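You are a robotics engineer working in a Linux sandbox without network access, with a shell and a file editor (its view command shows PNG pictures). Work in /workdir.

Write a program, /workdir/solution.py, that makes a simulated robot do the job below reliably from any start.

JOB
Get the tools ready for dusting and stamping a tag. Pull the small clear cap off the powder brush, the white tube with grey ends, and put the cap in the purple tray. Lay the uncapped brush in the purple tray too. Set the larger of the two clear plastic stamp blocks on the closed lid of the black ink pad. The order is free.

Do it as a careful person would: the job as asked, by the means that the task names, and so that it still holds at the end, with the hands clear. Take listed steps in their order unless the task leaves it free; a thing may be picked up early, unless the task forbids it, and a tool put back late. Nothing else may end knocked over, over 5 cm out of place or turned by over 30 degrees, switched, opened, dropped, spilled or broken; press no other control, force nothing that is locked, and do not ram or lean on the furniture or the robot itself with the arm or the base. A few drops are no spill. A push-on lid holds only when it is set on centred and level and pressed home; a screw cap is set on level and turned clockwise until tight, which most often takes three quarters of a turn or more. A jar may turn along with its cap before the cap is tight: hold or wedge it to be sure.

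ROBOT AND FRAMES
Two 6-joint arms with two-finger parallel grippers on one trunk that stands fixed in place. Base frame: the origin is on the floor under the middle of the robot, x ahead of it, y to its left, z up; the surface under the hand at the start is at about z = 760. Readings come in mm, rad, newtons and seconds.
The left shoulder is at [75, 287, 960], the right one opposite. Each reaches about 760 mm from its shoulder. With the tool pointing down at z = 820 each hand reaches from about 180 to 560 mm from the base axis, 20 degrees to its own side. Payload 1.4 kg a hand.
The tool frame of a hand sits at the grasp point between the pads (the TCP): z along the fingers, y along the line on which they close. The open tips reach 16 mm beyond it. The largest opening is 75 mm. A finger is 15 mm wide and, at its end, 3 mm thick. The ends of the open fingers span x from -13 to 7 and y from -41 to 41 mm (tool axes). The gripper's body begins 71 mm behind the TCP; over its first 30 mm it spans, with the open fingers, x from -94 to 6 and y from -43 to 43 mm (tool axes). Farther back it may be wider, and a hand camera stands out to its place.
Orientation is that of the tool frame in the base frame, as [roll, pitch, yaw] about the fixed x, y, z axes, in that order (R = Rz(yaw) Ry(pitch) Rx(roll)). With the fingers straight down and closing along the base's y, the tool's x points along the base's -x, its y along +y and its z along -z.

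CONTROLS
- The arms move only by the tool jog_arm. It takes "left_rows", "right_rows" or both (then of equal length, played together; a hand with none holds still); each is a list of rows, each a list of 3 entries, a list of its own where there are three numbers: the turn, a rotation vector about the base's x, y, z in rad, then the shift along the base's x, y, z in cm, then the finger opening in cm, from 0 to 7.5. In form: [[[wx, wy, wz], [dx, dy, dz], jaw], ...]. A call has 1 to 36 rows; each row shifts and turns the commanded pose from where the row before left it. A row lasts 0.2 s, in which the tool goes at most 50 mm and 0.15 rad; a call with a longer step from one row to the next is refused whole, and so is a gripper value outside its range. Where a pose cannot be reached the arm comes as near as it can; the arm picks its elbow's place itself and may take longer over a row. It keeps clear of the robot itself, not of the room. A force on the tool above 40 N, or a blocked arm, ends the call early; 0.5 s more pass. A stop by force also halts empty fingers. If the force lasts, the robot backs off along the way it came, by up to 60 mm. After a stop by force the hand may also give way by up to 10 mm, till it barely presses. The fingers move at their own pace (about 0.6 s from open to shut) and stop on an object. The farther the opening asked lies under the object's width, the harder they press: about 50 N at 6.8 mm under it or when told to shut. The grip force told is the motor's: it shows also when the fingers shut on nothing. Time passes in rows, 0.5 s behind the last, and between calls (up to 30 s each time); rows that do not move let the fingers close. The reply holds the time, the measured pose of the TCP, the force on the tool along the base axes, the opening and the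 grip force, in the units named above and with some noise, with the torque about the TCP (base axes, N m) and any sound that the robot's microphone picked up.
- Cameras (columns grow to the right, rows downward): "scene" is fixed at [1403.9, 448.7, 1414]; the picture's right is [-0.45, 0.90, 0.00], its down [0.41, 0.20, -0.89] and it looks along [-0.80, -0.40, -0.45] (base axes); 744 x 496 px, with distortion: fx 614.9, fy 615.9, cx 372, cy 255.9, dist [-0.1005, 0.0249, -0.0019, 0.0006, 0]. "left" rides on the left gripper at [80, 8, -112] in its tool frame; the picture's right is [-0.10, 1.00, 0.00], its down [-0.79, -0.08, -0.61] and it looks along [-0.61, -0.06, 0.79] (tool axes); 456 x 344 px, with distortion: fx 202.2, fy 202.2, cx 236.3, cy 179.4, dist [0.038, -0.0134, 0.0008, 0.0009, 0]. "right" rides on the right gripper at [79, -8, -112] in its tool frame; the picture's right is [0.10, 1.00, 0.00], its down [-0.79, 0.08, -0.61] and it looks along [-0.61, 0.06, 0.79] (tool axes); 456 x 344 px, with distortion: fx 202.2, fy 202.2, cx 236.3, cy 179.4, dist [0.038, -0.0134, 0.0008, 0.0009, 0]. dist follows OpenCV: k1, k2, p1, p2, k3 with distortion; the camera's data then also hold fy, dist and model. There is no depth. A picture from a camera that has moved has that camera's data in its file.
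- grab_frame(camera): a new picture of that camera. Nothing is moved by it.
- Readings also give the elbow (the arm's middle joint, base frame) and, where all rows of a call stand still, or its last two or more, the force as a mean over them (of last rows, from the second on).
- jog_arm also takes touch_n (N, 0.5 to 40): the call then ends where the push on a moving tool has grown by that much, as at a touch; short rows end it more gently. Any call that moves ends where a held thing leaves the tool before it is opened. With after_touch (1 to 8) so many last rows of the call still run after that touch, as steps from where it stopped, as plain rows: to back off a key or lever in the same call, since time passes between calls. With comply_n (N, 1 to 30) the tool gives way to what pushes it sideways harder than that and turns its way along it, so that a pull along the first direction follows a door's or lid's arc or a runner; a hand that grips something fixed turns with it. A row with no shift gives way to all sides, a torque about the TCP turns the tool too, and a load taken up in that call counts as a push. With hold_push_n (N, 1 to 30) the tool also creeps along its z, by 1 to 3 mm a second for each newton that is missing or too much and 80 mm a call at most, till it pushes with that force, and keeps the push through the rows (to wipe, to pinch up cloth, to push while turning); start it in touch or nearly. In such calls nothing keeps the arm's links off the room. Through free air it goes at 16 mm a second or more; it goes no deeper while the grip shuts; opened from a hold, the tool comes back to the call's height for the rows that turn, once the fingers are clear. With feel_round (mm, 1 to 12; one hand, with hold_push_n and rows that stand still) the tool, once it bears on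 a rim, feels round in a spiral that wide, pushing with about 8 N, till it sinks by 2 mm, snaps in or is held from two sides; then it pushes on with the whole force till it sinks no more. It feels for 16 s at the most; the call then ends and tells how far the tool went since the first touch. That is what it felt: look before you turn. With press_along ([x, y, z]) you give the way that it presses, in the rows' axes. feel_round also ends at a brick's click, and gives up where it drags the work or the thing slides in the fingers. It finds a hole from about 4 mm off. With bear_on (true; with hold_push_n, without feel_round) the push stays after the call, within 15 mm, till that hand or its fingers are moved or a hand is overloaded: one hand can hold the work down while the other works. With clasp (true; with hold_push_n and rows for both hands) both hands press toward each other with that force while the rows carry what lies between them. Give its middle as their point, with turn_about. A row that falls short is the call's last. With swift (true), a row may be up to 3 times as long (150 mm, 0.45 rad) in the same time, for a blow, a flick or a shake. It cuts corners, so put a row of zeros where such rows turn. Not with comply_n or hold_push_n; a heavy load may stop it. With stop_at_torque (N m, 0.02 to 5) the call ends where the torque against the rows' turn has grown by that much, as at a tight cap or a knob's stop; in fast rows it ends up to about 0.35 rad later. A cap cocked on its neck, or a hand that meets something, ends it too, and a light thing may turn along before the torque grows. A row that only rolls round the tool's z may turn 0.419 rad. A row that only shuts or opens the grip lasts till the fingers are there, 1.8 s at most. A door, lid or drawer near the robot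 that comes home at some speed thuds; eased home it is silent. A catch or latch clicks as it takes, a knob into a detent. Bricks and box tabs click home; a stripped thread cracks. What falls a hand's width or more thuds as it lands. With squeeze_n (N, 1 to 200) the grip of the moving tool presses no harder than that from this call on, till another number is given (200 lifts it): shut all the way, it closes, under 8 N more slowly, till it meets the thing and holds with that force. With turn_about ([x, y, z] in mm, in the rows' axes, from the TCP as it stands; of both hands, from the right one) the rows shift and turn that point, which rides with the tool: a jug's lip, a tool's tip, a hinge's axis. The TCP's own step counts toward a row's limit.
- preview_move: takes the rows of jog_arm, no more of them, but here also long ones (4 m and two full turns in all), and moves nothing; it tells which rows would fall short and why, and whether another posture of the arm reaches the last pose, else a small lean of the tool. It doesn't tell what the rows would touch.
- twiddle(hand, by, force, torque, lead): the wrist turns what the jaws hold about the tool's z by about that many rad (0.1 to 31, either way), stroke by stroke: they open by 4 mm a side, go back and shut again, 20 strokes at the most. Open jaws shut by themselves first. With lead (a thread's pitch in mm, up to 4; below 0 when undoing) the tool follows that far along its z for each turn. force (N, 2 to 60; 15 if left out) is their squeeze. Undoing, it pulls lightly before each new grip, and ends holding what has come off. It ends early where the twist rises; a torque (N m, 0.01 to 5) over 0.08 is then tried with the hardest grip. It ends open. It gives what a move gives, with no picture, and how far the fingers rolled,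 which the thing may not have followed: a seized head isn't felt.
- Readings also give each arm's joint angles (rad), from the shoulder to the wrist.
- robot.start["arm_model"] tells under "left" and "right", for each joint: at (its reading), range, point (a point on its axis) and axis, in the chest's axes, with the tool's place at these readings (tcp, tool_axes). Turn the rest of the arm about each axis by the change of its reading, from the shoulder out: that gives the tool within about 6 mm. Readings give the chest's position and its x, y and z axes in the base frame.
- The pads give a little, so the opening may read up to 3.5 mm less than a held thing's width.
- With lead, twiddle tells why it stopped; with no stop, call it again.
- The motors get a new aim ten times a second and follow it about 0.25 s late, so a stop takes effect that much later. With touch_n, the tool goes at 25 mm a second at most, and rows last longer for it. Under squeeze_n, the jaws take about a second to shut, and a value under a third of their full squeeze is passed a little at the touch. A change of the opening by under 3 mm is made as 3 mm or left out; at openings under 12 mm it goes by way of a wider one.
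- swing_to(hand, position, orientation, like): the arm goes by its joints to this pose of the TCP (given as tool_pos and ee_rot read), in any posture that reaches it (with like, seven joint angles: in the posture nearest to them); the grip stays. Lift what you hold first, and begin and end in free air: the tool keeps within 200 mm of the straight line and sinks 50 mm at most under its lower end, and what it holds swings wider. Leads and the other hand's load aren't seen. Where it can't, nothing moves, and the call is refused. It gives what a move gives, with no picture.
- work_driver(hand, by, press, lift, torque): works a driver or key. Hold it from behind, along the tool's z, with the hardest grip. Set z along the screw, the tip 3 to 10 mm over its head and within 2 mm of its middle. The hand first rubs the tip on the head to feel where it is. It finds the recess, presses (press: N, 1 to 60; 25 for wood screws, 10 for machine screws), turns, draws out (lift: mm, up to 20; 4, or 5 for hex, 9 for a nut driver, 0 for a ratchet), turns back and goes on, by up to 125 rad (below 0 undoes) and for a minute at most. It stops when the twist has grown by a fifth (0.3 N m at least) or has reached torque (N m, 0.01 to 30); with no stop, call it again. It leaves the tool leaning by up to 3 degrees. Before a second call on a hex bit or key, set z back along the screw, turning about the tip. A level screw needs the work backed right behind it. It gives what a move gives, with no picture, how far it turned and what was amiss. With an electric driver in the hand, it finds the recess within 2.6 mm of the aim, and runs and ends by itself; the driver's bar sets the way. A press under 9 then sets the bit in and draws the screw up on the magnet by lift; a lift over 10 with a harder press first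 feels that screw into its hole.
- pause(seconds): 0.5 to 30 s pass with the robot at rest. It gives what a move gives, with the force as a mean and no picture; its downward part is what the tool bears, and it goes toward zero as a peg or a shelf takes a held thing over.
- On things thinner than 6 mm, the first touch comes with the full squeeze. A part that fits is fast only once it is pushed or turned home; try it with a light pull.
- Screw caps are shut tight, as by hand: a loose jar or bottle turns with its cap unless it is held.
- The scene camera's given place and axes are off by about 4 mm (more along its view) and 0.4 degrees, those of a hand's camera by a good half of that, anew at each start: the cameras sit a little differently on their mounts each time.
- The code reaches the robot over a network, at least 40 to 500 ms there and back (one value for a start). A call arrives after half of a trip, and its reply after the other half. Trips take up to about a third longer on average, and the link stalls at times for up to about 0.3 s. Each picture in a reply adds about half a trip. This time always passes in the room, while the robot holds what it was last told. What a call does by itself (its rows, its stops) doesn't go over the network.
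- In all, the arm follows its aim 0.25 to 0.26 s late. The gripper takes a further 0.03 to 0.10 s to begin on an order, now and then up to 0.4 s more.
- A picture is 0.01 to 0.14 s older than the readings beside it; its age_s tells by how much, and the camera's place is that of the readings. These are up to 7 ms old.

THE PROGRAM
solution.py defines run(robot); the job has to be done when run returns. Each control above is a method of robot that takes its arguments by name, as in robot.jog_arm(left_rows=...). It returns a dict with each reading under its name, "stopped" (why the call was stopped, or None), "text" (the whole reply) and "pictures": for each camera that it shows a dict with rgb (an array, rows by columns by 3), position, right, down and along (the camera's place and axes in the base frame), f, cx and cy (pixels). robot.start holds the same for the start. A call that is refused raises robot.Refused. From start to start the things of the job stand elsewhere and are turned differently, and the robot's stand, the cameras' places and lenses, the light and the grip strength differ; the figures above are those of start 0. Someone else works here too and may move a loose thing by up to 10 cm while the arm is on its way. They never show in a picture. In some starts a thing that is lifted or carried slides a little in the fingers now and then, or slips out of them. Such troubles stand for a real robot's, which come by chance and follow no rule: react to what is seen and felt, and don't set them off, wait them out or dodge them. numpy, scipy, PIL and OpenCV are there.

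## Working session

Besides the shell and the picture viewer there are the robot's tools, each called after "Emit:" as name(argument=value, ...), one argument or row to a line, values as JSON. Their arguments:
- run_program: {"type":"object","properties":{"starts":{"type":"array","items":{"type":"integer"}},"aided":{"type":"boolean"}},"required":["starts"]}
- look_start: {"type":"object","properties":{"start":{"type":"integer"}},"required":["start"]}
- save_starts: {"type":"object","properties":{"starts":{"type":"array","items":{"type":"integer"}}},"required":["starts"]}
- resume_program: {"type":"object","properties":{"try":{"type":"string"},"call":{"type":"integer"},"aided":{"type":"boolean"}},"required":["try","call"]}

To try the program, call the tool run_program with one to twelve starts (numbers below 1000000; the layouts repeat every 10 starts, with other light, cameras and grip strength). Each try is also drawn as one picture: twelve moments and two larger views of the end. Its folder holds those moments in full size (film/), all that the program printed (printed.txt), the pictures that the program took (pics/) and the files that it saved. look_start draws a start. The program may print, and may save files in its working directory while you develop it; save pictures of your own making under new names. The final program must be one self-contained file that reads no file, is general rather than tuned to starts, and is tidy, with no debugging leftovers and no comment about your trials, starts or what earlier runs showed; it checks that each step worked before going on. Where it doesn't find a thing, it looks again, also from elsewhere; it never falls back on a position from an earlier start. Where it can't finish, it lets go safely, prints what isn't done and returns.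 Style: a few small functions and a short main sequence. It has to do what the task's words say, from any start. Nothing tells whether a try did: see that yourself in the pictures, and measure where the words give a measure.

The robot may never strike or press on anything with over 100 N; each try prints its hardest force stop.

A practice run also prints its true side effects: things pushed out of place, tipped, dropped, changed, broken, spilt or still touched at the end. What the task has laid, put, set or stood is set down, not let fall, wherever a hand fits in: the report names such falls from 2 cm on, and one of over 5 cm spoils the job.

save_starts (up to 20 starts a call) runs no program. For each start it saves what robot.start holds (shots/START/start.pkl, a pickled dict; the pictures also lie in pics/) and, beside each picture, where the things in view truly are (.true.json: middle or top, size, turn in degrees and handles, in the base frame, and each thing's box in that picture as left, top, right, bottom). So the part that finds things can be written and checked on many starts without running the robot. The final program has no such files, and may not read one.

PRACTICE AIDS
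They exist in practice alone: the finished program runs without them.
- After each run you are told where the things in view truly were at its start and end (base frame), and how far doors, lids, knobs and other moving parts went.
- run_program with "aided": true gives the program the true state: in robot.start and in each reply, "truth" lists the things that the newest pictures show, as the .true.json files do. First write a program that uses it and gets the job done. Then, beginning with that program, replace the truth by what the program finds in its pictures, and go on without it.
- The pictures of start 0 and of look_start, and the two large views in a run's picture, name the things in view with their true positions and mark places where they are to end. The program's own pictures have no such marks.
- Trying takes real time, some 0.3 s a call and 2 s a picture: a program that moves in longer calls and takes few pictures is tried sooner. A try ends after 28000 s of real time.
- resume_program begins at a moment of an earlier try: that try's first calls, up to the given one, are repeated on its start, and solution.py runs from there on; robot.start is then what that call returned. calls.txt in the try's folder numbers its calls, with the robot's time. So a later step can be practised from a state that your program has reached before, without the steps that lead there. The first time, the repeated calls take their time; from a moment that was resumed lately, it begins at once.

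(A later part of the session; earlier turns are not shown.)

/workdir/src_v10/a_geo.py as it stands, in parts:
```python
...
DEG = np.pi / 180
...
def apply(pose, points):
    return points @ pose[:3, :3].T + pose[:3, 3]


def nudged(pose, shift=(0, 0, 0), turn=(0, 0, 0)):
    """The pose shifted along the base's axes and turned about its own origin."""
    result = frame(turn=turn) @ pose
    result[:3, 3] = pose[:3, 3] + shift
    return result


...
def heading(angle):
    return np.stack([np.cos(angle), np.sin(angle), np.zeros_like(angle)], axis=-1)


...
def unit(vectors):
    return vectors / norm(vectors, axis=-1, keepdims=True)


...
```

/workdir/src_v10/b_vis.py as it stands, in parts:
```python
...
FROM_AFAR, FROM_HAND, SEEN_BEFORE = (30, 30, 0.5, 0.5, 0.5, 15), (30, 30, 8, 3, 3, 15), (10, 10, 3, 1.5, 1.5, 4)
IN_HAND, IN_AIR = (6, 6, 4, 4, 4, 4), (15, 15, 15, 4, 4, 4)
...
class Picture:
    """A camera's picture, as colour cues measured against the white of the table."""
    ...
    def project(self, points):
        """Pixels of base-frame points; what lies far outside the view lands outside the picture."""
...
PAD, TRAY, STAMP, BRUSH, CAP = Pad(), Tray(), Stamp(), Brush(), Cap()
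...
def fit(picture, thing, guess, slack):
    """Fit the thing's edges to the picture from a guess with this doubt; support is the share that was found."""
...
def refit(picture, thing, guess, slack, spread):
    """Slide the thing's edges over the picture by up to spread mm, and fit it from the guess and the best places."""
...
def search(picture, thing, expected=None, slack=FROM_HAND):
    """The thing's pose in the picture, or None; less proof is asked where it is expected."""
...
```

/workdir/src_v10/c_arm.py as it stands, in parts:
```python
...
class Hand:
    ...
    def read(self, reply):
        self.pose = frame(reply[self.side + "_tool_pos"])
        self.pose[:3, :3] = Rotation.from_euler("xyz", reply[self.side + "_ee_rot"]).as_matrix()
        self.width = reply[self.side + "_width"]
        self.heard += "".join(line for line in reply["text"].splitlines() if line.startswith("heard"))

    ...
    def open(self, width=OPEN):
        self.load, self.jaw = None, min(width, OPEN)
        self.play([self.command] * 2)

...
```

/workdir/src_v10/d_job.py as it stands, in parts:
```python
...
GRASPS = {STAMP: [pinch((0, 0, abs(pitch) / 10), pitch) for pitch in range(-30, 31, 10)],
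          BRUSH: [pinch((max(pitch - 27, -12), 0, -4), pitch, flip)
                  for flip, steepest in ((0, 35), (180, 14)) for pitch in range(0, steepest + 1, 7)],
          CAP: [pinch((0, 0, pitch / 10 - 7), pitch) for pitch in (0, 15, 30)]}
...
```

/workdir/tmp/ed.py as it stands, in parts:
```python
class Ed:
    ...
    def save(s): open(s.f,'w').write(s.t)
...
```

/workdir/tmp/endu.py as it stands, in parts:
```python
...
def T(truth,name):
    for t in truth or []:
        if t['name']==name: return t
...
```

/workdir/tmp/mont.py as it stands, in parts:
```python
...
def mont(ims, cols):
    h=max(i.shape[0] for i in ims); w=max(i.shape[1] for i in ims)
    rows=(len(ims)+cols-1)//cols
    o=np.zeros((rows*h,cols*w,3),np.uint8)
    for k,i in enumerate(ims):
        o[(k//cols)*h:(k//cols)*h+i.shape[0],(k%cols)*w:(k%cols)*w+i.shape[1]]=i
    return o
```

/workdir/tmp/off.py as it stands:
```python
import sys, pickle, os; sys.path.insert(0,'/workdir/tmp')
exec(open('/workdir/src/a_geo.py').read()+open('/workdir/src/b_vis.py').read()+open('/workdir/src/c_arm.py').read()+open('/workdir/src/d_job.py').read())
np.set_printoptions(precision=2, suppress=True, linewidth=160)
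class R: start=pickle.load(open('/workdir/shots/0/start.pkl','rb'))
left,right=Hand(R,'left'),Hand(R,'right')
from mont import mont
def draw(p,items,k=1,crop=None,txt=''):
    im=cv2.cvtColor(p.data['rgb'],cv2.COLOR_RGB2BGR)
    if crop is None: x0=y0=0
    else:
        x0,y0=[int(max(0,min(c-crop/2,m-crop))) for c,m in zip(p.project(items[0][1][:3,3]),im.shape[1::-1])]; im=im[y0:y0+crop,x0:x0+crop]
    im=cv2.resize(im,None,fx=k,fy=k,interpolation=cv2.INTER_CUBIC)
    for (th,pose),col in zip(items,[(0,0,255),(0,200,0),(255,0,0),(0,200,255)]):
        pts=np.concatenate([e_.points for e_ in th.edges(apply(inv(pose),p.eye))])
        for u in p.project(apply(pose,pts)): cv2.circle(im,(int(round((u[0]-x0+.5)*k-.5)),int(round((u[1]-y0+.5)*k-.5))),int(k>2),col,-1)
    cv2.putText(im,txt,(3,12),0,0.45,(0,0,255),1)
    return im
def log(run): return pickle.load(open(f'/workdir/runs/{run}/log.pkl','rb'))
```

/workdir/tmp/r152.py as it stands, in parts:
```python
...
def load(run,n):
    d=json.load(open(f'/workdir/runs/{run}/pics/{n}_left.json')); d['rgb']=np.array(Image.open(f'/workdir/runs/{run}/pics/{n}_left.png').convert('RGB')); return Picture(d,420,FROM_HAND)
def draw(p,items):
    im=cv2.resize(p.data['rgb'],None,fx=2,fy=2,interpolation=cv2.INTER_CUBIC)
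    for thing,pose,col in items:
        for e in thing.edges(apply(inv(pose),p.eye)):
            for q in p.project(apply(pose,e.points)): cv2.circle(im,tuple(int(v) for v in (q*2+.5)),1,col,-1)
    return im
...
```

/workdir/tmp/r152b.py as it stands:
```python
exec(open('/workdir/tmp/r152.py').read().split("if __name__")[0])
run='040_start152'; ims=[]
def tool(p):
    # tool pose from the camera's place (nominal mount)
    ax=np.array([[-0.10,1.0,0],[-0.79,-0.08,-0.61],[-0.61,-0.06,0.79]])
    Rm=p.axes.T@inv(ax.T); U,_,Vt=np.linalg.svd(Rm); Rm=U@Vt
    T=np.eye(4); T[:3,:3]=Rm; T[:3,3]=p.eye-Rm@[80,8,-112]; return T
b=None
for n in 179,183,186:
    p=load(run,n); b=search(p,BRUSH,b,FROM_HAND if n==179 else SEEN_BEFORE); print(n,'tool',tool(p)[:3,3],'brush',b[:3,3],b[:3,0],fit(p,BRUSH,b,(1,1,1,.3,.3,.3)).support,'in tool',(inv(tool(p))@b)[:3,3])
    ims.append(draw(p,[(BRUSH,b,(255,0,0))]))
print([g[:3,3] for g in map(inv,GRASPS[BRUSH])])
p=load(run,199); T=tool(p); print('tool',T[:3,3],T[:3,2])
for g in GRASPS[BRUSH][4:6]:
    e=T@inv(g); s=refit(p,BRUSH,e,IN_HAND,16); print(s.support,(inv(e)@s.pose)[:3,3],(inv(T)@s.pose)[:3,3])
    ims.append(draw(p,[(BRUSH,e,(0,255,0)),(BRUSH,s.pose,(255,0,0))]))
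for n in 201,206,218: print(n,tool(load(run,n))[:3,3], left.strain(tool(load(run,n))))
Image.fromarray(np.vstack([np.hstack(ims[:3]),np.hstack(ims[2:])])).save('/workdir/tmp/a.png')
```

View /workdir/tmp/a.png

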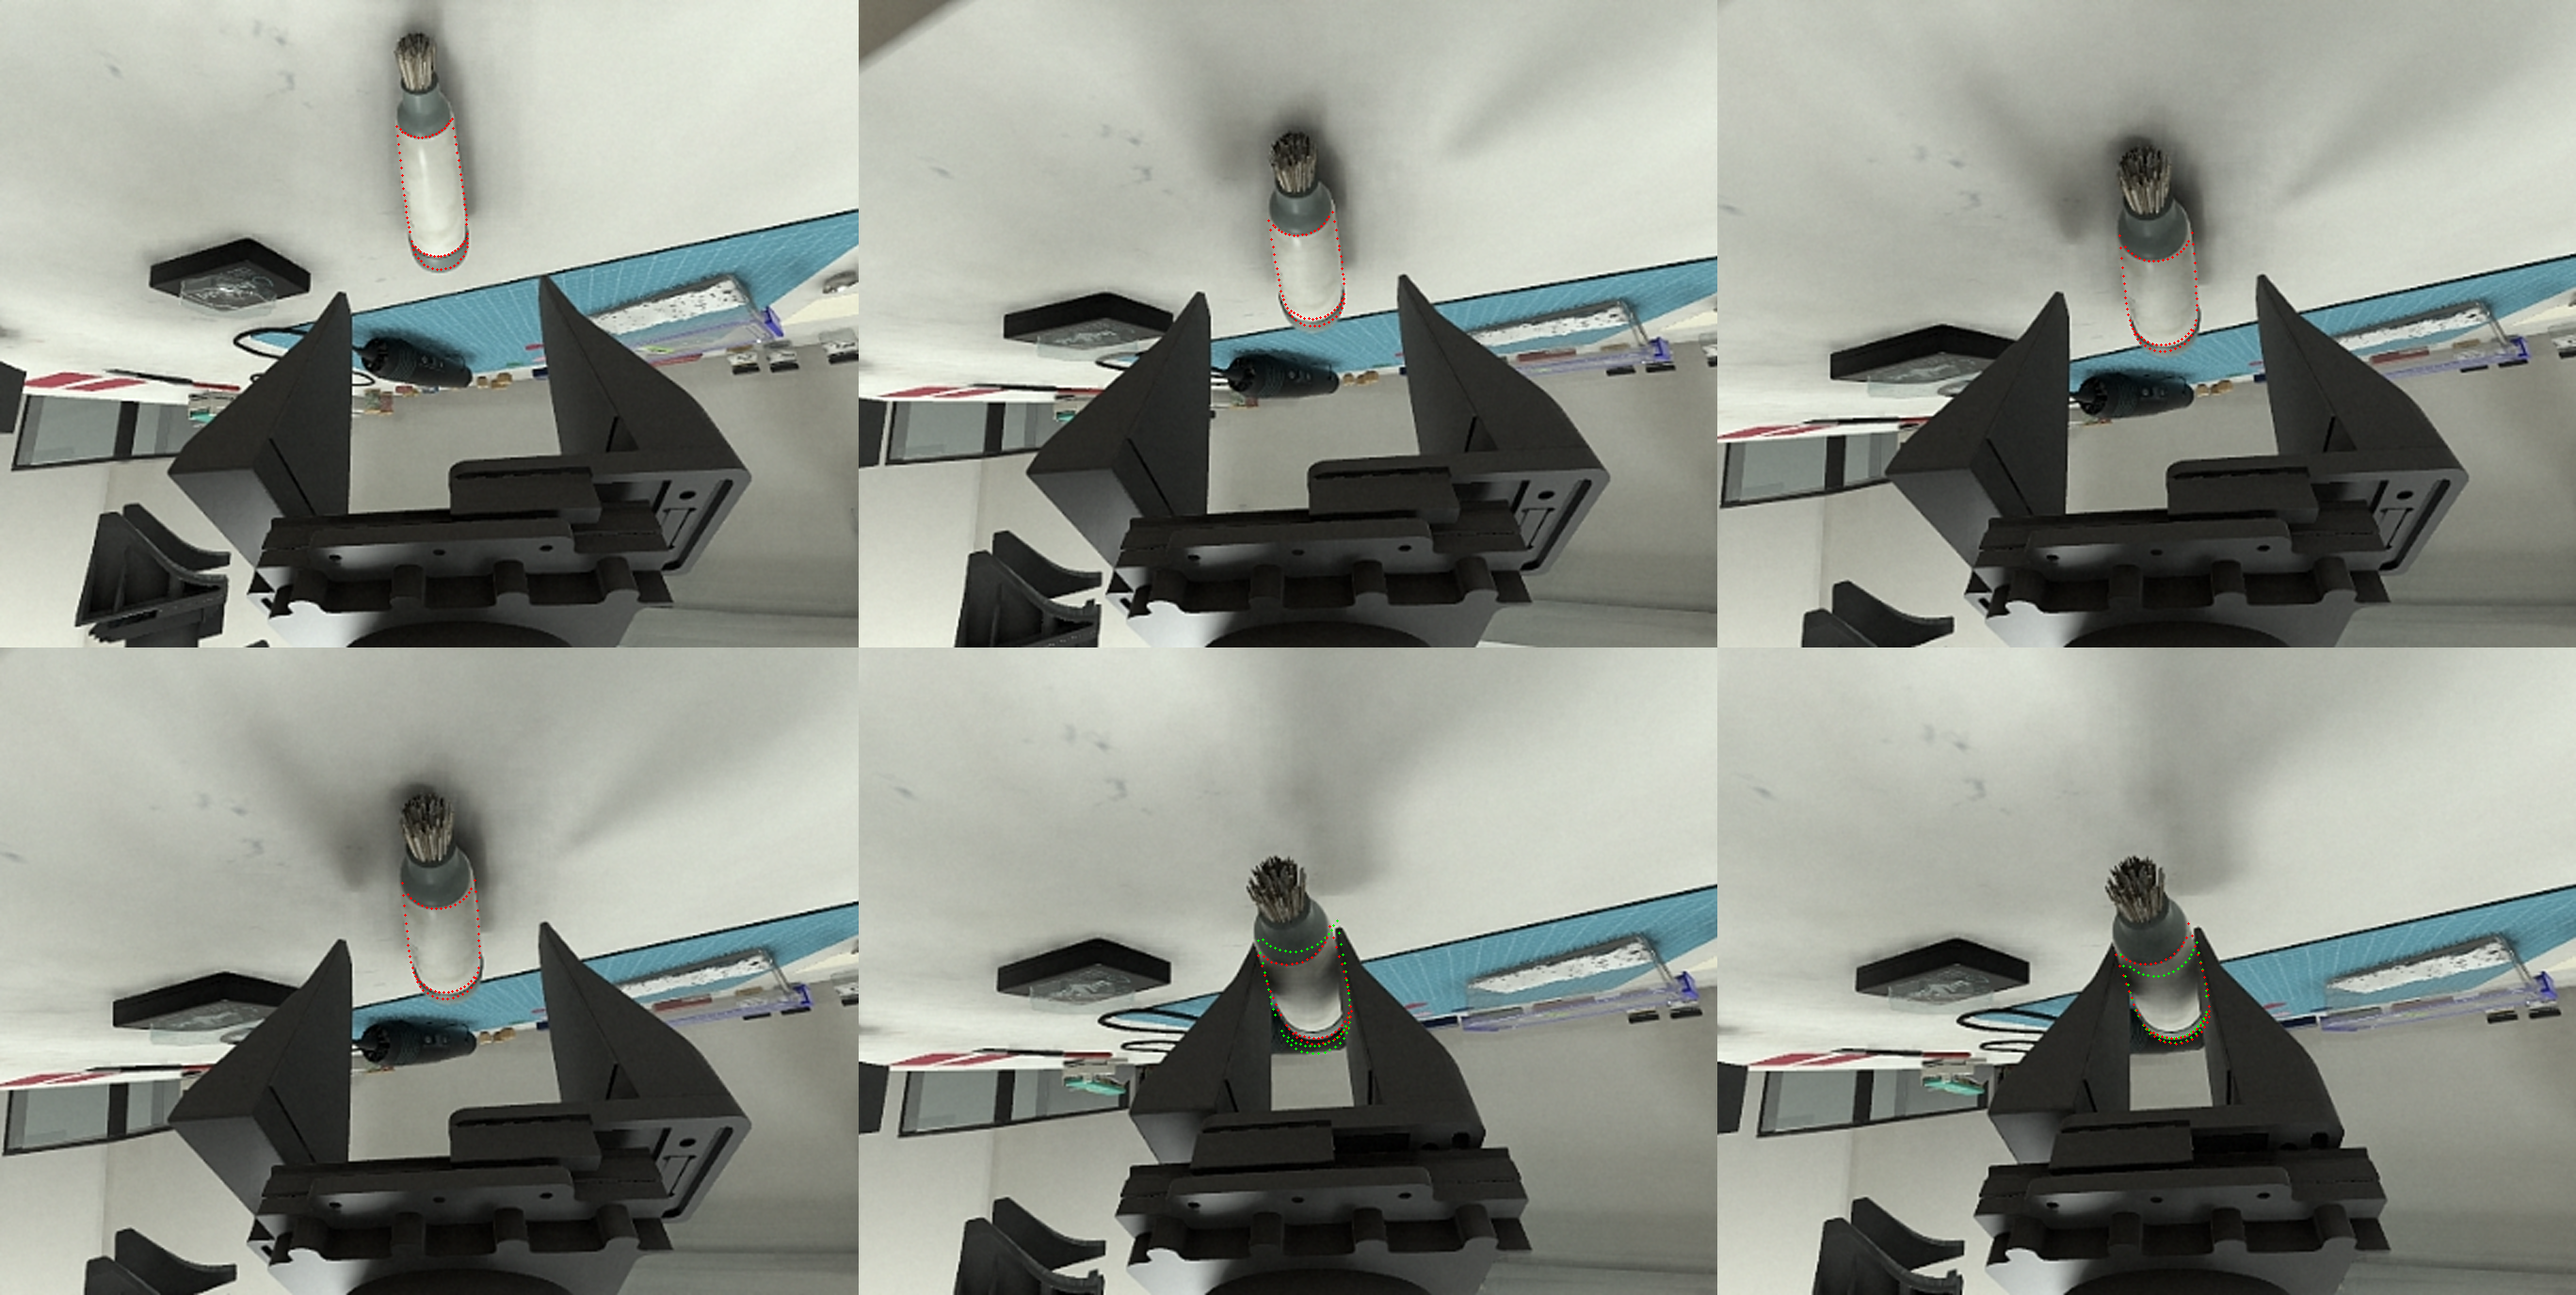

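```bash
cd /workdir && cat > tmp/r152c.py <<'E'
exec(open('/workdir/tmp/r152b.py').read().split("b=None")[0])
p=load(run,199); T=tool(p); rng=np.random.default_rng(0)
worst=None
for k in range(24):
    e=nudged(T@inv(GRASPS[BRUSH][5]),rng.normal(0,2.5,3),rng.normal(0,1.5*DEG,3)); s=refit(p,BRUSH,e,IN_HAND,16)
    d=(inv(T@inv(GRASPS[BRUSH][5]))@s.pose)
    print('%.2f'%s.support,d[:3,3].round(1),'pitch %.1f'%np.degrees(np.arcsin(d[2,0])))
    if worst is None or norm(d[:3,3])>worst[0]: worst=(norm(d[:3,3]),s.pose)
Image.fromarray(draw(p,[(BRUSH,worst[1],(255,0,0))])).save('/workdir/tmp/a.png')
E
OMP_NUM_THREADS=1 python tmp/r152c.py; cat tmp/inhand.py | head -50; cat tmp/endon.py | head -40; cat tmp/endu.py | head -30
```

```text
0.57 [-4.5 -1.  -3.5] pitch -1.3
0.70 [ 3.1  0.7 -1.5] pitch -1.5
0.67 [ 3.   0.8 -1.2] pitch -2.3
0.68 [-9.8 -0.8  2.2] pitch 4.9
0.70 [ 3.9  0.8 -1.3] pitch -1.3
0.69 [-18.3  -0.2   0.2] pitch 4.4
0.65 [ 3.6  0.8 -0.9] pitch -2.1
0.64 [ 2.9  0.3 -1.3] pitch -1.2
0.67 [ 3.7  0.8 -1.1] pitch -1.9
0.68 [-11.1  -0.5   1.8] pitch 4.8
0.70 [-6.4 -0.8  2.6] pitch 4.7
0.62 [-7.5  0.1 -4.4] pitch -3.0
0.67 [-9.7 -1.   2.3] pitch 4.8
0.68 [ 3.8  0.7 -1.1] pitch -1.9
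0.64 [-5.9 -0.  -3.5] pitch -2.7
0.68 [ 3.6  0.6 -1. ] pitch -2.2
0.65 [ 3.   0.6 -1.2] pitch -2.0
0.66 [ 3.1  0.6 -1.1] pitch -2.3
0.59 [-8.1  0.3 -4.6] pitch -2.5
0.71 [ 4.9  0.5 -1. ] pitch -1.2
0.67 [ 4.7  0.6 -0.9] pitch -1.7
0.68 [ 2.8  0.8 -1.4] pitch -2.1
0.71 [-3.9  0.1 -3.5] pitch -2.7
0.67 [ 2.9  0.8 -1.3] pitch -2.2
exec(open('/workdir/tmp/off.py').read())
import glob
D=[]
for d in sorted(glob.glob('/workdir/runs/0*_start*')):
    r=d.split('/')[-1]
    if r<'022' or not os.path.exists(d+'/log.pkl'): continue
    for i,e in enumerate(log(r)):
        if 'check_grip' in e['tag'] and e['result'] and e['result'][0][0]=='Brush':
            pos,rot,w=e['hands'][e['cam']]; T=frame(pos); T[:3,:3]=Rotation.from_euler('xyz',rot).as_matrix()
            n,exp,res,s=e['result'][0]; D.append((f'{r[1:3]}_{r[9:]}.{i}',e['data'],e['cam'],T,exp,res,s,w,e['tag']))
pickle.dump(D,open('/workdir/tmp/inhand.pkl','wb'))
def off(T,q):
    h=inv(T)@q; p=np.array([-2,0,11.]); c=h[:3,3]+h[:3,0]*((p-h[:3,3])@h[:3,0]); return c
A=[]
for n,data,cam,T,exp,res,s,w,tag in D:
    c=off(T,res); sh=apply(inv(exp),res[:3,3]); view=np.degrees(np.arccos(unit(apply(inv(exp),np.array(data['position'])))[0]))
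    A.append((c[1],s,sh[0],cam=='left',view))
    if abs(c[1])>3.5 or abs(sh[0])>6: print(n,cam,'sup %.2f'%s,'axis at fingers',c.round(1),'shift',sh.round(1),'view %.0f'%view,w,tag[-30:])
A=np.array(A)
for L in 0,1:
    a=A[A[:,3]==L]; print(len(a),'y',np.percentile(a[:,0],[0,5,25,50,75,95,100]),'along',np.percentile(a[:,2],[0,5,25,50,75,95,100]),'sup',np.percentile(a[:,1],[0,5,25,50]))
exec(open('/workdir/tmp/off.py').read())
import glob
ims=[]
if os.path.exists('/workdir/tmp/endon.pkl'): D=pickle.load(open('/workdir/tmp/endon.pkl','rb'))
else:
  D=[]
  for d in sorted(glob.glob('/workdir/runs/0*_start*')):
    r=d.split('/')[-1]
    if r<'020' or not os.path.exists(d+'/log.pkl'): continue
    for i,g in enumerate(log(r)):
        if 'check_grip' in g['tag'] and g['cam']=='left' and g['result']:
            n,exp,res,s=g['result'][0]
            eye=unit(apply(inv(exp),np.array(g['data']['position'])))
            D.append((f'{r[1:3]}_{r[9:]}.{i}',g['data'],exp,res,s,np.degrees(np.arccos(-eye[0]))))
  pickle.dump(D,open('/workdir/tmp/endon.pkl','wb'))
lo,hi=map(float,sys.argv[1:3])
for n,data,exp,res,s,view in D:
    if not lo<view<hi: continue
    p=Picture(data,420,FROM_HAND); seen=refit(p,BRUSH,exp,IN_HAND,16); direct=fit(p,BRUSH,exp,IN_HAND)
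    print(n,'view %.0f old %.2f'%(view,s),(inv(exp)@res)[:3,3],'new %.2f'%seen.support,(inv(exp)@seen.pose)[:3,3],'direct %.2f'%direct.support,(inv(exp)@direct.pose)[:3,3])
    ims.append(draw(p,[(BRUSH,seen.pose)],2.5 if hi<90 else 1.6,150 if hi<90 else 234,f'{n} {seen.support:.2f}'))
cv2.imwrite('/workdir/tmp/m0.png',mont(ims[:15],5))
exec(open('/workdir/tmp/off.py').read())
import glob
def T(truth,name):
    for t in truth or []:
        if t['name']==name: return t
rows=[]
for d in sorted(glob.glob('/workdir/runs/0*_start*')):
    r=d.split('/')[-1]
    if r<sys.argv[1] or not os.path.exists(d+'/log.pkl'): continue
    L=log(r)
    for i,e in enumerate(L):
        if 'stow_brush' in e['tag'] and 'lies_well' in e['tag'] and e['truth'] and 'approach' in L[i-1]['tag']:
            b,t=T(e['truth'],'anti-static powder brush'),T(e['truth'],'powder tray')
            if not(b and t): continue
            pass
            key='yaw'
            tp=frame(t.get('centre',t.get('top')),t[key]*DEG*Z); u=apply(inv(tp),np.array(b['centre']))
            g=[x for x in L[:i] if 'check_grip' in x['tag'] and x['cam']=='left' and x['result']]
            if not g: continue
            g=g[-1]; n,exp,res,s=g['result'][0]
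            eye=unit(apply(inv(exp),np.array(g['data']['position'])))
            bx=heading((b[key]-90)*DEG); sg=np.sign(bx@tp[:3,0])
            seen=[x for x in e['result'] if x[2] is not None]
            su=apply(inv(seen[0][2]),seen[-1][2][:3,3]) if len(seen)==2 else np.zeros(3)*np.nan
            if len(seen)==2: su=su[0]*np.sign(seen[-1][2][:3,0]@seen[0][2][:3,0])
            else: su=np.nan
            rows.append((r,np.degrees(np.arccos(-eye[0])),s,(inv(exp)@res)[0,3],u[0]*sg,abs(u[1]),b['centre'][2],su))
for r in sorted(rows,key=lambda r:r[1]): print('%s view %.0f sup %.2f shift %.1f | true u %.1f v %.1f z %.0f | seen u %.1f'%r)
```

```bash
cd /workdir && nproc && OMP_NUM_THREADS=1 python tmp/inhand.py | tail -30; OMP_NUM_THREADS=1 python tmp/endu.py 022 | awk 'NR<=45'
```

```text
2
26_57.12 right sup 0.74 axis at fingers [-1.9 -3.6  6.6] shift [ 0.5  1.2 -0.1] view 60 30.5 uncap/offer_brush/check_grip
27_62.10 right sup 0.73 axis at fingers [-1.7  0.6  8.2] shift [-9.6 -0.5 -1.4] view 60 29.8 er_brush/fetch/pick/check_grip
27_62.23 left sup 0.49 axis at fingers [-6.3  4.   5.3] shift [12.2  5.9  6.9] view 160 31.0 sh/place/fetch/pick/check_grip
27_63.13 right sup 0.76 axis at fingers [-1.8  0.6  7. ] shift [-7.4 -1.1 -1. ] view 60 29.7 uncap/offer_brush/check_grip
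27_64.37 left sup 0.54 axis at fingers [-5.9  4.5  1.9] shift [-2.5  4.9  5.4] view 155 30.3 sh/place/fetch/pick/check_grip
28_101.24 left sup 0.58 axis at fingers [-4.7  3.6  6.6] shift [-1.9  4.1  2.2] view 161 30.4 sh/place/fetch/pick/check_grip
28_102.23 left sup 0.47 axis at fingers [-7.1  6.4  4.4] shift [-9.6  6.6  8.9] view 160 30.9 sh/place/fetch/pick/check_grip
28_108.11 right sup 0.76 axis at fingers [-2.1  1.3 12.1] shift [-10.1   0.2  -4.3] view 59 29.1 uncap/offer_brush/check_grip
29_112.30 left sup 0.64 axis at fingers [-2.6  1.2 10. ] shift [ 6.2 -0.9  4.8] view 21 26.1 sh/place/fetch/pick/check_grip
29_114.24 left sup 0.65 axis at fingers [-1.3  0.6 12.7] shift [-8.3 -0.7 -2.9] view 28 28.2 sh/place/fetch/pick/check_grip
31_71.34 left sup 0.54 axis at fingers [-4.3 -0.5  7.9] shift [9.4 0.5 3.8] view 20 28.4 sh/place/fetch/pick/check_grip
31_74.25 right sup 0.78 axis at fingers [-2.6 -0.3 16.9] shift [-6.2  1.9 -5.5] view 61 29.5 er_brush/fetch/pick/check_grip
31_74.61 left sup 0.78 axis at fingers [-1.6 -1.5 11.8] shift [-9.   1.6 -4.7] view 27 27.4 sh/place/fetch/pick/check_grip
32_71.35 left sup 0.73 axis at fingers [-4.5  0.8  7.6] shift [ 9.1 -0.8  2.1] view 20 28.4 sh/place/fetch/pick/check_grip
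32_71.41 left sup 0.73 axis at fingers [-3.8  0.2  8.5] shift [ 6.9 -0.2  2.8] view 20 28.4 sh/place/fetch/pick/check_grip
32_74.48 left sup 0.75 axis at fingers [-2.6 -0.5  9.7] shift [-6.8  1.  -3.2] view 27 27.4 sh/place/fetch/pick/check_grip
32_75.45 left sup 0.80 axis at fingers [-0.4 -5.  22.2] shift [-8.1  6.6 -6.1] view 47 33.8 sh/place/fetch/pick/check_grip
32_75.47 left sup 0.87 axis at fingers [ 0.  -3.6 22.8] shift [-0.7 -1.8 -0.5] view 54 33.4 w_brush/place/fetch/check_grip
32_77.49 right sup 0.78 axis at fingers [-2.   1.3 11.2] shift [-8.1 -0.2 -3.9] view 61 29.4 ck_anyhow/put_aside/check_grip
34_71.35 left sup 0.67 axis at fingers [-3.8  0.7  8.5] shift [10.  -0.7  6.1] view 21 28.4 sh/place/fetch/pick/check_grip
34_71.41 left sup 0.69 axis at fingers [-2.1  0.8 10.9] shift [10.8 -0.2  6.8] view 23 29.3 sh/place/fetch/pick/check_grip
34_82.37 left sup 0.68 axis at fingers [-4.3  2.2  7.6] shift [ 9.  -2.3  7. ] view 21 27.7 sh/place/fetch/pick/check_grip
34_82.43 left sup 0.68 axis at fingers [-2.2  2.4 10.8] shift [ 7.2 -2.5  2.1] view 21 28.1 sh/place/fetch/pick/check_grip
37_137.26 left sup 0.86 axis at fingers [ 0.4  1.9 18.2] shift [-6.4 -1.8 -2.3] view 39 28.8 sh/place/fetch/pick/check_grip
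38_111.23 left sup 0.84 axis at fingers [-4.8  0.5  6.7] shift [ 6.7 -0.5  6.5] view 21 28.0 sh/place/fetch/pick/check_grip
38_114.29 left sup 0.69 axis at fingers [-3.9  2.1  8.1] shift [ 8.8 -2.1  6. ] view 21 28.0 sh/place/fetch/pick/check_grip
38_131.29 left sup 0.59 axis at fingers [-4.6 -0.3  7.3] shift [7.5 0.6 2.3] view 20 27.4 sh/place/fetch/pick/check_grip
38_71.33 left sup 0.71 axis at fingers [-3.7  0.5  8.8] shift [10.4 -0.   5.7] view 21 29.3 sh/place/fetch/pick/check_grip
259 y [-3.66 -2.45 -0.95  0.12  1.14  2.91  4.32] along [-10.13  -4.88  -2.29  -0.66   0.26   1.64   2.88] sup [0.   0.68 0.72 0.74]
97 y [-4.99 -3.65 -1.94 -0.5   0.89  3.52  6.38] along [-9.57 -6.45 -2.48 -0.83  0.87  9.16 12.2 ] sup [0.16 0.53 0.64 0.7 ]
022_start42 view 19 sup 0.70 shift 2.7 | true u -5.9 v 18.8 z 779 | seen u 6.3
023_start44 view 19 sup 0.58 shift -0.9 | true u 8.4 v 15.9 z 779 | seen u 8.2
022_start41 view 19 sup 0.51 shift 0.1 | true u 14.6 v 30.7 z 785 | seen u 11.5
026_start52 view 19 sup 0.64 shift 0.8 | true u -4.2 v 25.3 z 779 | seen u -1.1
027_start61 view 19 sup 0.67 shift -1.0 | true u -8.1 v 32.0 z 779 | seen u 1.7
027_start62 view 20 sup 0.49 shift 12.2 | true u -5.3 v 15.3 z 779 | seen u -11.2
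027_start64 view 25 sup 0.54 shift -2.5 | true u -3.5 v 32.9 z 779 | seen u 2.3
024_start49 view 25 sup 0.57 shift -0.7 | true u 7.0 v 13.4 z 779 | seen u 7.8
024_start46 view 31 sup 0.72 shift 5.8 | true u -4.2 v 16.6 z 779 | seen u 6.1
027_start66 view 31 sup 0.53 shift -1.7 | true u -1.9 v 7.8 z 779 | seen u 4.4
027_start65 view 32 sup 0.58 shift -0.0 | true u -4.5 v 8.8 z 779 | seen u 3.7
026_start48 view 38 sup 0.67 shift -2.0 | true u 0.3 v 15.0 z 779 | seen u 0.7
032_start78 view 38 sup 0.65 shift -4.4 | true u -2.1 v 16.1 z 779 | seen u 3.9
027_start68 view 39 sup 0.65 shift -0.3 | true u -1.8 v 6.1 z 779 | seen u 2.7
022_start40 view 120 sup 0.75 shift -3.7 | true u 6.0 v 24.9 z 779 | seen u 4.3
027_start67 view 134 sup 0.70 shift -2.2 | true u 8.8 v 27.6 z 779 | seen u 9.0
026_start57 view 135 sup 0.73 shift -2.2 | true u 2.7 v 0.9 z 779 | seen u 3.9
033_start75 view 135 sup 0.70 shift 2.6 | true u -4.9 v 14.2 z 779 | seen u 1.3
023_start40 view 135 sup 0.69 shift -2.1 | true u -7.5 v 23.3 z 779 | seen u 3.9
026_start55 view 135 sup 0.75 shift -1.8 | true u -3.1 v 9.5 z 779 | seen u 1.6
022_start45 view 135 sup 0.73 shift -4.4 | true u -8.6 v 21.4 z 779 | seen u 4.8
034_start80 view 135 sup 0.70 shift -2.4 | true u 8.7 v 13.0 z 786 | seen u 7.6
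024_start40 view 135 sup 0.72 shift 0.8 | true u 4.4 v 22.7 z 779 | seen u 1.6
038_start75 view 135 sup 0.76 shift -2.4 | true u 4.1 v 6.0 z 779 | seen u 2.6
027_start60 view 135 sup 0.74 shift -4.5 | true u -8.0 v 28.3 z 779 | seen u 7.0
038_start118 view 135 sup 0.78 shift 1.4 | true u -0.6 v 15.8 z 779 | seen u -1.4
034_start85 view 135 sup 0.77 shift 1.4 | true u -1.7 v 11.1 z 779 | seen u -5.3
032_start77 view 135 sup 0.65 shift -3.7 | true u 6.3 v 7.5 z 779 | seen u 9.8
027_start63 view 135 sup 0.84 shift -2.7 | true u -5.3 v 19.4 z 779 | seen u 3.4
034_start77 view 136 sup 0.69 shift -1.2 | true u 0.2 v 22.4 z 779 | seen u 1.1
038_start110 view 136 sup 0.73 shift -0.3 | true u 3.1 v 29.8 z 779 | seen u 1.4
037_start137 view 141 sup 0.86 shift -6.4 | true u 5.2 v 28.1 z 779 | seen u 5.1
024_start47 view 142 sup 0.72 shift -3.6 | true u 1.6 v 21.9 z 779 | seen u 5.6
038_start57 view 143 sup 0.82 shift -0.2 | true u 7.0 v 33.5 z 779 | seen u 9.1
034_start75 view 151 sup 0.76 shift 2.4 | true u 0.1 v 23.8 z 779 | seen u -0.7
024_start47 view 151 sup 0.68 shift 0.3 | true u -15.4 v 24.7 z 785 | seen u -12.8
023_start34 view 151 sup 0.76 shift -3.7 | true u -3.8 v 20.9 z 779 | seen u 1.9
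031_start74 view 153 sup 0.78 shift -9.0 | true u 5.0 v 28.6 z 779 | seen u 2.9
032_start74 view 153 sup 0.75 shift -6.8 | true u 0.8 v 29.7 z 779 | seen u -1.7
027_start69 view 156 sup 0.65 shift -1.7 | true u 0.2 v 23.0 z 779 | seen u -2.9
026_start49 view 157 sup 0.52 shift 0.2 | true u 5.1 v 28.2 z 779 | seen u 2.8
034_start71 view 157 sup 0.69 shift 10.8 | true u 5.6 v 11.8 z 779 | seen u -7.2
031_start72 view 158 sup 0.67 shift 0.9 | true u 3.2 v 20.0 z 779 | seen u 9.1
037_start131 view 158 sup 0.75 shift 5.9 | true u 9.0 v 9.4 z 799 | seen u -9.5
038_start71 view 159 sup 0.71 shift 10.4 | true u -2.0 v 30.3 z 779 | seen u 2.7
```

```bash
cd /workdir && cat > tmp/endset.py <<'E'
"""brush in tray: last check pictures, with present sources"""
exec(open('/workdir/tmp/off.py').read())
import glob
from multiprocessing import Pool
cv2.setNumThreads(1)
def T(truth,name):
    for t in truth or []:
        if t['name']==name: return t
def one(d):
    r=d.split('/')[-1]; L=log(r); out=[]
    for i,e in enumerate(L):
        if 'stow_brush' in e['tag'] and 'lies_well' in e['tag'] and 'approach' in L[i-1]['tag']:
            res={x[0]:x for x in e['result']}
            if 'Tray' not in res or 'Brush' not in res or res['Brush'][2] is None: continue
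            p=Picture(e['data'],420,FROM_HAND); tray=search(p,TRAY,res['Tray'][1]); br=search(p,BRUSH,res['Brush'][1])
            if tray is None or br is None: continue
            b,t=T(e['truth'],'anti-static powder brush'),T(e['truth'],'powder tray'); tu=tz=np.nan
            if b and t:
                ax=heading(t['yaw']*DEG); ax=ax*np.sign(ax@br[:3,0]); tu=(np.array(b['centre'])-t.get('centre',t.get('top')))@ax; tz=b['centre'][2]
            g=[x for x in L[:i] if 'check_grip' in x['tag'] and x['cam']=='left' and x['result']]
            view=np.degrees(np.arccos(unit(apply(inv(g[-1]['result'][0][1]),np.array(g[-1]['data']['position'])))[0])) if g else np.nan
            q=inv(tray)@br; sg=np.sign(q[0,0])
            out.append((r,view,tu,tz,q[0,3]*sg,abs(q[1,3]),q[2,3],np.degrees(np.arcsin(q[2,0])),fit(p,BRUSH,br,(1,1,1,.3,.3,.3)).support))
    return out
if __name__=='__main__':
    ds=[d for d in sorted(glob.glob('/workdir/runs/0*_start*')) if d.split('/')[-1]>=sys.argv[1] and os.path.exists(d+'/log.pkl')]
    with Pool(2) as P: rows=sum(P.map(one,ds,1),[])
    pickle.dump(rows,open('/workdir/tmp/endset.pkl','wb'))
    for r in sorted(rows,key=lambda r:r[1]): print('%s view %.0f | true u %.1f z %.0f | seen u %.1f v %.0f z %.1f tilt %.1f sup %.2f'%r)
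E
OMP_NUM_THREADS=1 python tmp/endset.py 022
```

```text
038_start131 view 20 | true u -6.1 z 779 | seen u -7.9 v 35 z 4.3 tilt -4.5 sup 0.88
029_start111 view 20 | true u nan z nan | seen u 4.6 v 27 z 4.0 tilt -4.4 sup 0.87
031_start79 view 20 | true u 5.6 z 779 | seen u 2.1 v 15 z 2.8 tilt -5.1 sup 0.91
031_start71 view 20 | true u -16.2 z 785 | seen u -6.6 v 10 z 13.6 tilt -12.8 sup 0.97
032_start71 view 20 | true u -5.2 z 779 | seen u -6.5 v 13 z 4.1 tilt -5.0 sup 0.97
034_start82 view 21 | true u -5.2 z 779 | seen u -7.3 v 19 z 3.4 tilt -4.4 sup 0.88
029_start119 view 21 | true u nan z nan | seen u 0.7 v 18 z 1.8 tilt -5.4 sup 0.90
038_start111 view 21 | true u 6.1 z 779 | seen u 4.8 v 30 z 4.1 tilt -4.4 sup 0.83
038_start114 view 21 | true u 2.0 z 779 | seen u -1.2 v 21 z 3.2 tilt -4.4 sup 0.88
038_start71 view 21 | true u 2.0 z 779 | seen u 2.7 v 31 z 5.2 tilt -4.4 sup 0.91
029_start112 view 21 | true u nan z nan | seen u -7.6 v 19 z 3.6 tilt -4.7 sup 0.91
037_start131 view 22 | true u -9.0 z 799 | seen u -9.5 v 5 z 18.7 tilt 7.6 sup 0.75
031_start72 view 22 | true u 3.2 z 779 | seen u 1.2 v 21 z 3.5 tilt -4.6 sup 0.88
028_start104 view 23 | true u nan z nan | seen u 4.4 v 27 z 3.6 tilt -4.4 sup 0.89
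034_start71 view 23 | true u -5.6 z 779 | seen u -7.1 v 12 z 4.4 tilt -4.8 sup 0.96
026_start49 view 23 | true u 5.1 z 779 | seen u 4.0 v 28 z 4.4 tilt -4.2 sup 0.88
027_start69 view 24 | true u 0.2 z 779 | seen u -2.5 v 24 z 2.7 tilt -4.1 sup 0.88
032_start74 view 27 | true u 0.8 z 779 | seen u -1.5 v 30 z 3.8 tilt -4.8 sup 0.86
031_start74 view 27 | true u 5.0 z 779 | seen u 3.0 v 29 z 3.5 tilt -4.8 sup 0.87
029_start114 view 28 | true u nan z nan | seen u 4.7 v 16 z 2.0 tilt -5.2 sup 0.89
023_start34 view 29 | true u 3.8 z 779 | seen u 1.8 v 22 z 4.1 tilt -4.1 sup 0.90
024_start47 view 29 | true u -15.4 z 785 | seen u -14.7 v 23 z 11.7 tilt -10.4 sup 0.85
034_start75 view 29 | true u -0.1 z 779 | seen u -0.9 v 23 z 3.5 tilt -3.5 sup 0.77
029_start116 view 36 | true u nan z nan | seen u 5.4 v 22 z 2.4 tilt -4.5 sup 0.83
038_start57 view 37 | true u 7.0 z 779 | seen u 9.1 v 34 z 4.5 tilt -4.5 sup 0.77
028_start107 view 38 | true u nan z nan | seen u 5.4 v 23 z 5.0 tilt -3.4 sup 0.82
024_start47 view 38 | true u 1.6 z 779 | seen u 4.3 v 22 z 5.6 tilt -3.6 sup 0.83
037_start137 view 39 | true u 5.2 z 779 | seen u 5.1 v 29 z 4.6 tilt -4.0 sup 0.79
028_start105 view 44 | true u nan z nan | seen u 2.9 v 6 z 1.3 tilt -4.5 sup 0.79
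029_start110 view 44 | true u nan z nan | seen u 2.7 v 23 z 3.3 tilt -4.9 sup 0.91
038_start110 view 44 | true u 3.1 z 779 | seen u 1.4 v 30 z 3.4 tilt -5.2 sup 0.89
034_start77 view 44 | true u 0.2 z 779 | seen u 1.4 v 23 z 5.0 tilt -3.7 sup 0.85
029_start115 view 44 | true u nan z nan | seen u -0.9 v 14 z 1.9 tilt -4.0 sup 0.84
027_start63 view 45 | true u 5.3 z 779 | seen u 3.8 v 19 z 3.1 tilt -4.4 sup 0.80
032_start77 view 45 | true u 6.3 z 779 | seen u 9.9 v 8 z 6.2 tilt -3.8 sup 0.85
034_start85 view 45 | true u -1.7 z 779 | seen u -5.2 v 11 z 2.1 tilt -4.2 sup 0.87
038_start118 view 45 | true u 0.6 z 779 | seen u -1.4 v 15 z 2.6 tilt -4.6 sup 0.80
027_start60 view 45 | true u 8.0 z 779 | seen u 7.3 v 29 z 4.4 tilt -5.0 sup 0.85
028_start100 view 45 | true u nan z nan | seen u 5.0 v 14 z 0.8 tilt -5.5 sup 0.79
038_start75 view 45 | true u 4.1 z 779 | seen u 2.6 v 6 z 2.2 tilt -4.4 sup 0.83
024_start40 view 45 | true u 4.4 z 779 | seen u 1.2 v 24 z 1.5 tilt -4.7 sup 0.89
034_start80 view 45 | true u 8.7 z 786 | seen u 7.7 v 12 z 10.2 tilt -12.1 sup 0.86
022_start45 view 45 | true u 8.6 z 779 | seen u 4.7 v 21 z 0.8 tilt -3.3 sup 0.83
026_start55 view 45 | true u 3.1 z 779 | seen u 1.8 v 9 z 2.4 tilt -4.2 sup 0.79
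028_start103 view 45 | true u nan z nan | seen u 5.3 v 19 z 4.3 tilt -4.4 sup 0.84
029_start113 view 45 | true u nan z nan | seen u 0.6 v 5 z 1.7 tilt -4.7 sup 0.86
023_start40 view 45 | true u 7.5 z 779 | seen u 3.9 v 25 z 0.4 tilt -5.4 sup 0.87
033_start75 view 45 | true u 4.9 z 779 | seen u 1.5 v 14 z 2.3 tilt -3.6 sup 0.79
029_start117 view 45 | true u nan z nan | seen u 7.4 v 29 z 4.0 tilt -3.4 sup 0.83
026_start57 view 45 | true u 2.7 z 779 | seen u 3.9 v 0 z 3.3 tilt -4.7 sup 0.83
027_start67 view 46 | true u 8.8 z 779 | seen u 9.1 v 28 z 4.4 tilt -3.5 sup 0.82
022_start40 view 60 | true u 6.0 z 779 | seen u 4.3 v 28 z -0.6 tilt -7.4 sup 0.83
027_start68 view 141 | true u 1.8 z 779 | seen u 2.8 v 6 z 4.0 tilt -5.7 sup 0.90
032_start78 view 142 | true u 2.1 z 779 | seen u 3.8 v 16 z 2.0 tilt -5.2 sup 0.88
026_start48 view 142 | true u 0.3 z 779 | seen u 0.6 v 15 z 4.4 tilt -5.8 sup 0.92
028_start108 view 142 | true u nan z nan | seen u 2.0 v 15 z 5.8 tilt -6.1 sup 0.92
029_start118 view 142 | true u nan z nan | seen u 1.5 v 13 z 4.4 tilt -5.8 sup 0.92
028_start106 view 148 | true u nan z nan | seen u 1.0 v 10 z 4.0 tilt -5.6 sup 0.89
027_start65 view 148 | true u 4.5 z 779 | seen u 3.7 v 9 z 5.9 tilt -6.0 sup 0.89
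027_start66 view 149 | true u 1.9 z 779 | seen u 4.4 v 6 z 1.9 tilt -5.1 sup 0.89
024_start46 view 149 | true u 4.2 z 779 | seen u 6.0 v 17 z 3.0 tilt -5.4 sup 0.91
024_start49 view 155 | true u 7.0 z 779 | seen u 7.7 v 12 z 4.9 tilt -5.3 sup 0.86
027_start64 view 155 | true u 3.5 z 779 | seen u 2.3 v 33 z 6.3 tilt -5.7 sup 0.89
028_start102 view 160 | true u nan z nan | seen u 13.9 v 22 z 15.2 tilt -0.1 sup 0.71
027_start62 view 160 | true u -5.3 z 779 | seen u -5.4 v 15 z 5.7 tilt -5.7 sup 0.86
028_start109 view 160 | true u nan z nan | seen u 5.6 v 20 z 3.6 tilt -5.3 sup 0.89
027_start61 view 161 | true u 8.1 z 779 | seen u 4.6 v 31 z 8.0 tilt -5.3 sup 0.87
026_start52 view 161 | true u 4.2 z 779 | seen u 1.0 v 25 z 7.4 tilt -6.1 sup 0.92
028_start101 view 161 | true u nan z nan | seen u 4.7 v 31 z 7.3 tilt -5.6 sup 0.90
022_start41 view 161 | true u 14.6 z 785 | seen u 11.2 v 30 z 13.7 tilt -0.9 sup 0.88
023_start44 view 161 | true u 8.4 z 779 | seen u 8.6 v 16 z 4.6 tilt -5.2 sup 0.90
022_start42 view 161 | true u 5.9 z 779 | seen u 9.3 v 19 z 3.0 tilt -5.1 sup 0.91
```

```bash
cd /workdir && cat > tmp/prof.py <<'E'
exec(open('/workdir/tmp/off.py').read())
ims=[]
for r in '038_start110','038_start118','027_start63','038_start111','026_start48','038_start75':
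    L=log(r); e=[e for e in L if 'stow_brush' in e['tag'] and 'lies_well' in e['tag']][-1]
    p=Picture(e['data'],420,FROM_HAND); res={x[0]:x for x in e['result']}; b=search(p,BRUSH,res['Brush'][1])
    # rectify: plane through the axis, facing the eye
    eye=apply(inv(b),p.eye); side=unit(np.cross(X,eye))
    a,s=np.meshgrid(np.arange(10,80,.1),np.arange(-20,20,.1))
    pts=a[...,None]*X+s[...,None]*side
    im=cv2.remap(cv2.cvtColor(p.data['rgb'],cv2.COLOR_RGB2BGR),p.project(apply(b,pts)).astype(np.float32),None,cv2.INTER_CUBIC)
    for x in range(10,80,5): cv2.line(im,((x-10)*10,0),((x-10)*10,20),(0,255,255),1); cv2.putText(im,str(x),((x-10)*10,32),0,.4,(0,255,255))
    for y in range(-20,20,5): cv2.line(im,(680,(y+20)*10),(700,(y+20)*10),(0,255,255),1)
    cv2.putText(im,r+' view %.0f'%np.degrees(np.arccos(unit(eye)[0])),(5,390),0,.6,(0,255,255))
    ims.append(im)
cv2.imwrite('/workdir/tmp/m0.png',mont(ims,2))
E
OMP_NUM_THREADS=1 python tmp/prof.py
```

```text
(no output)
```

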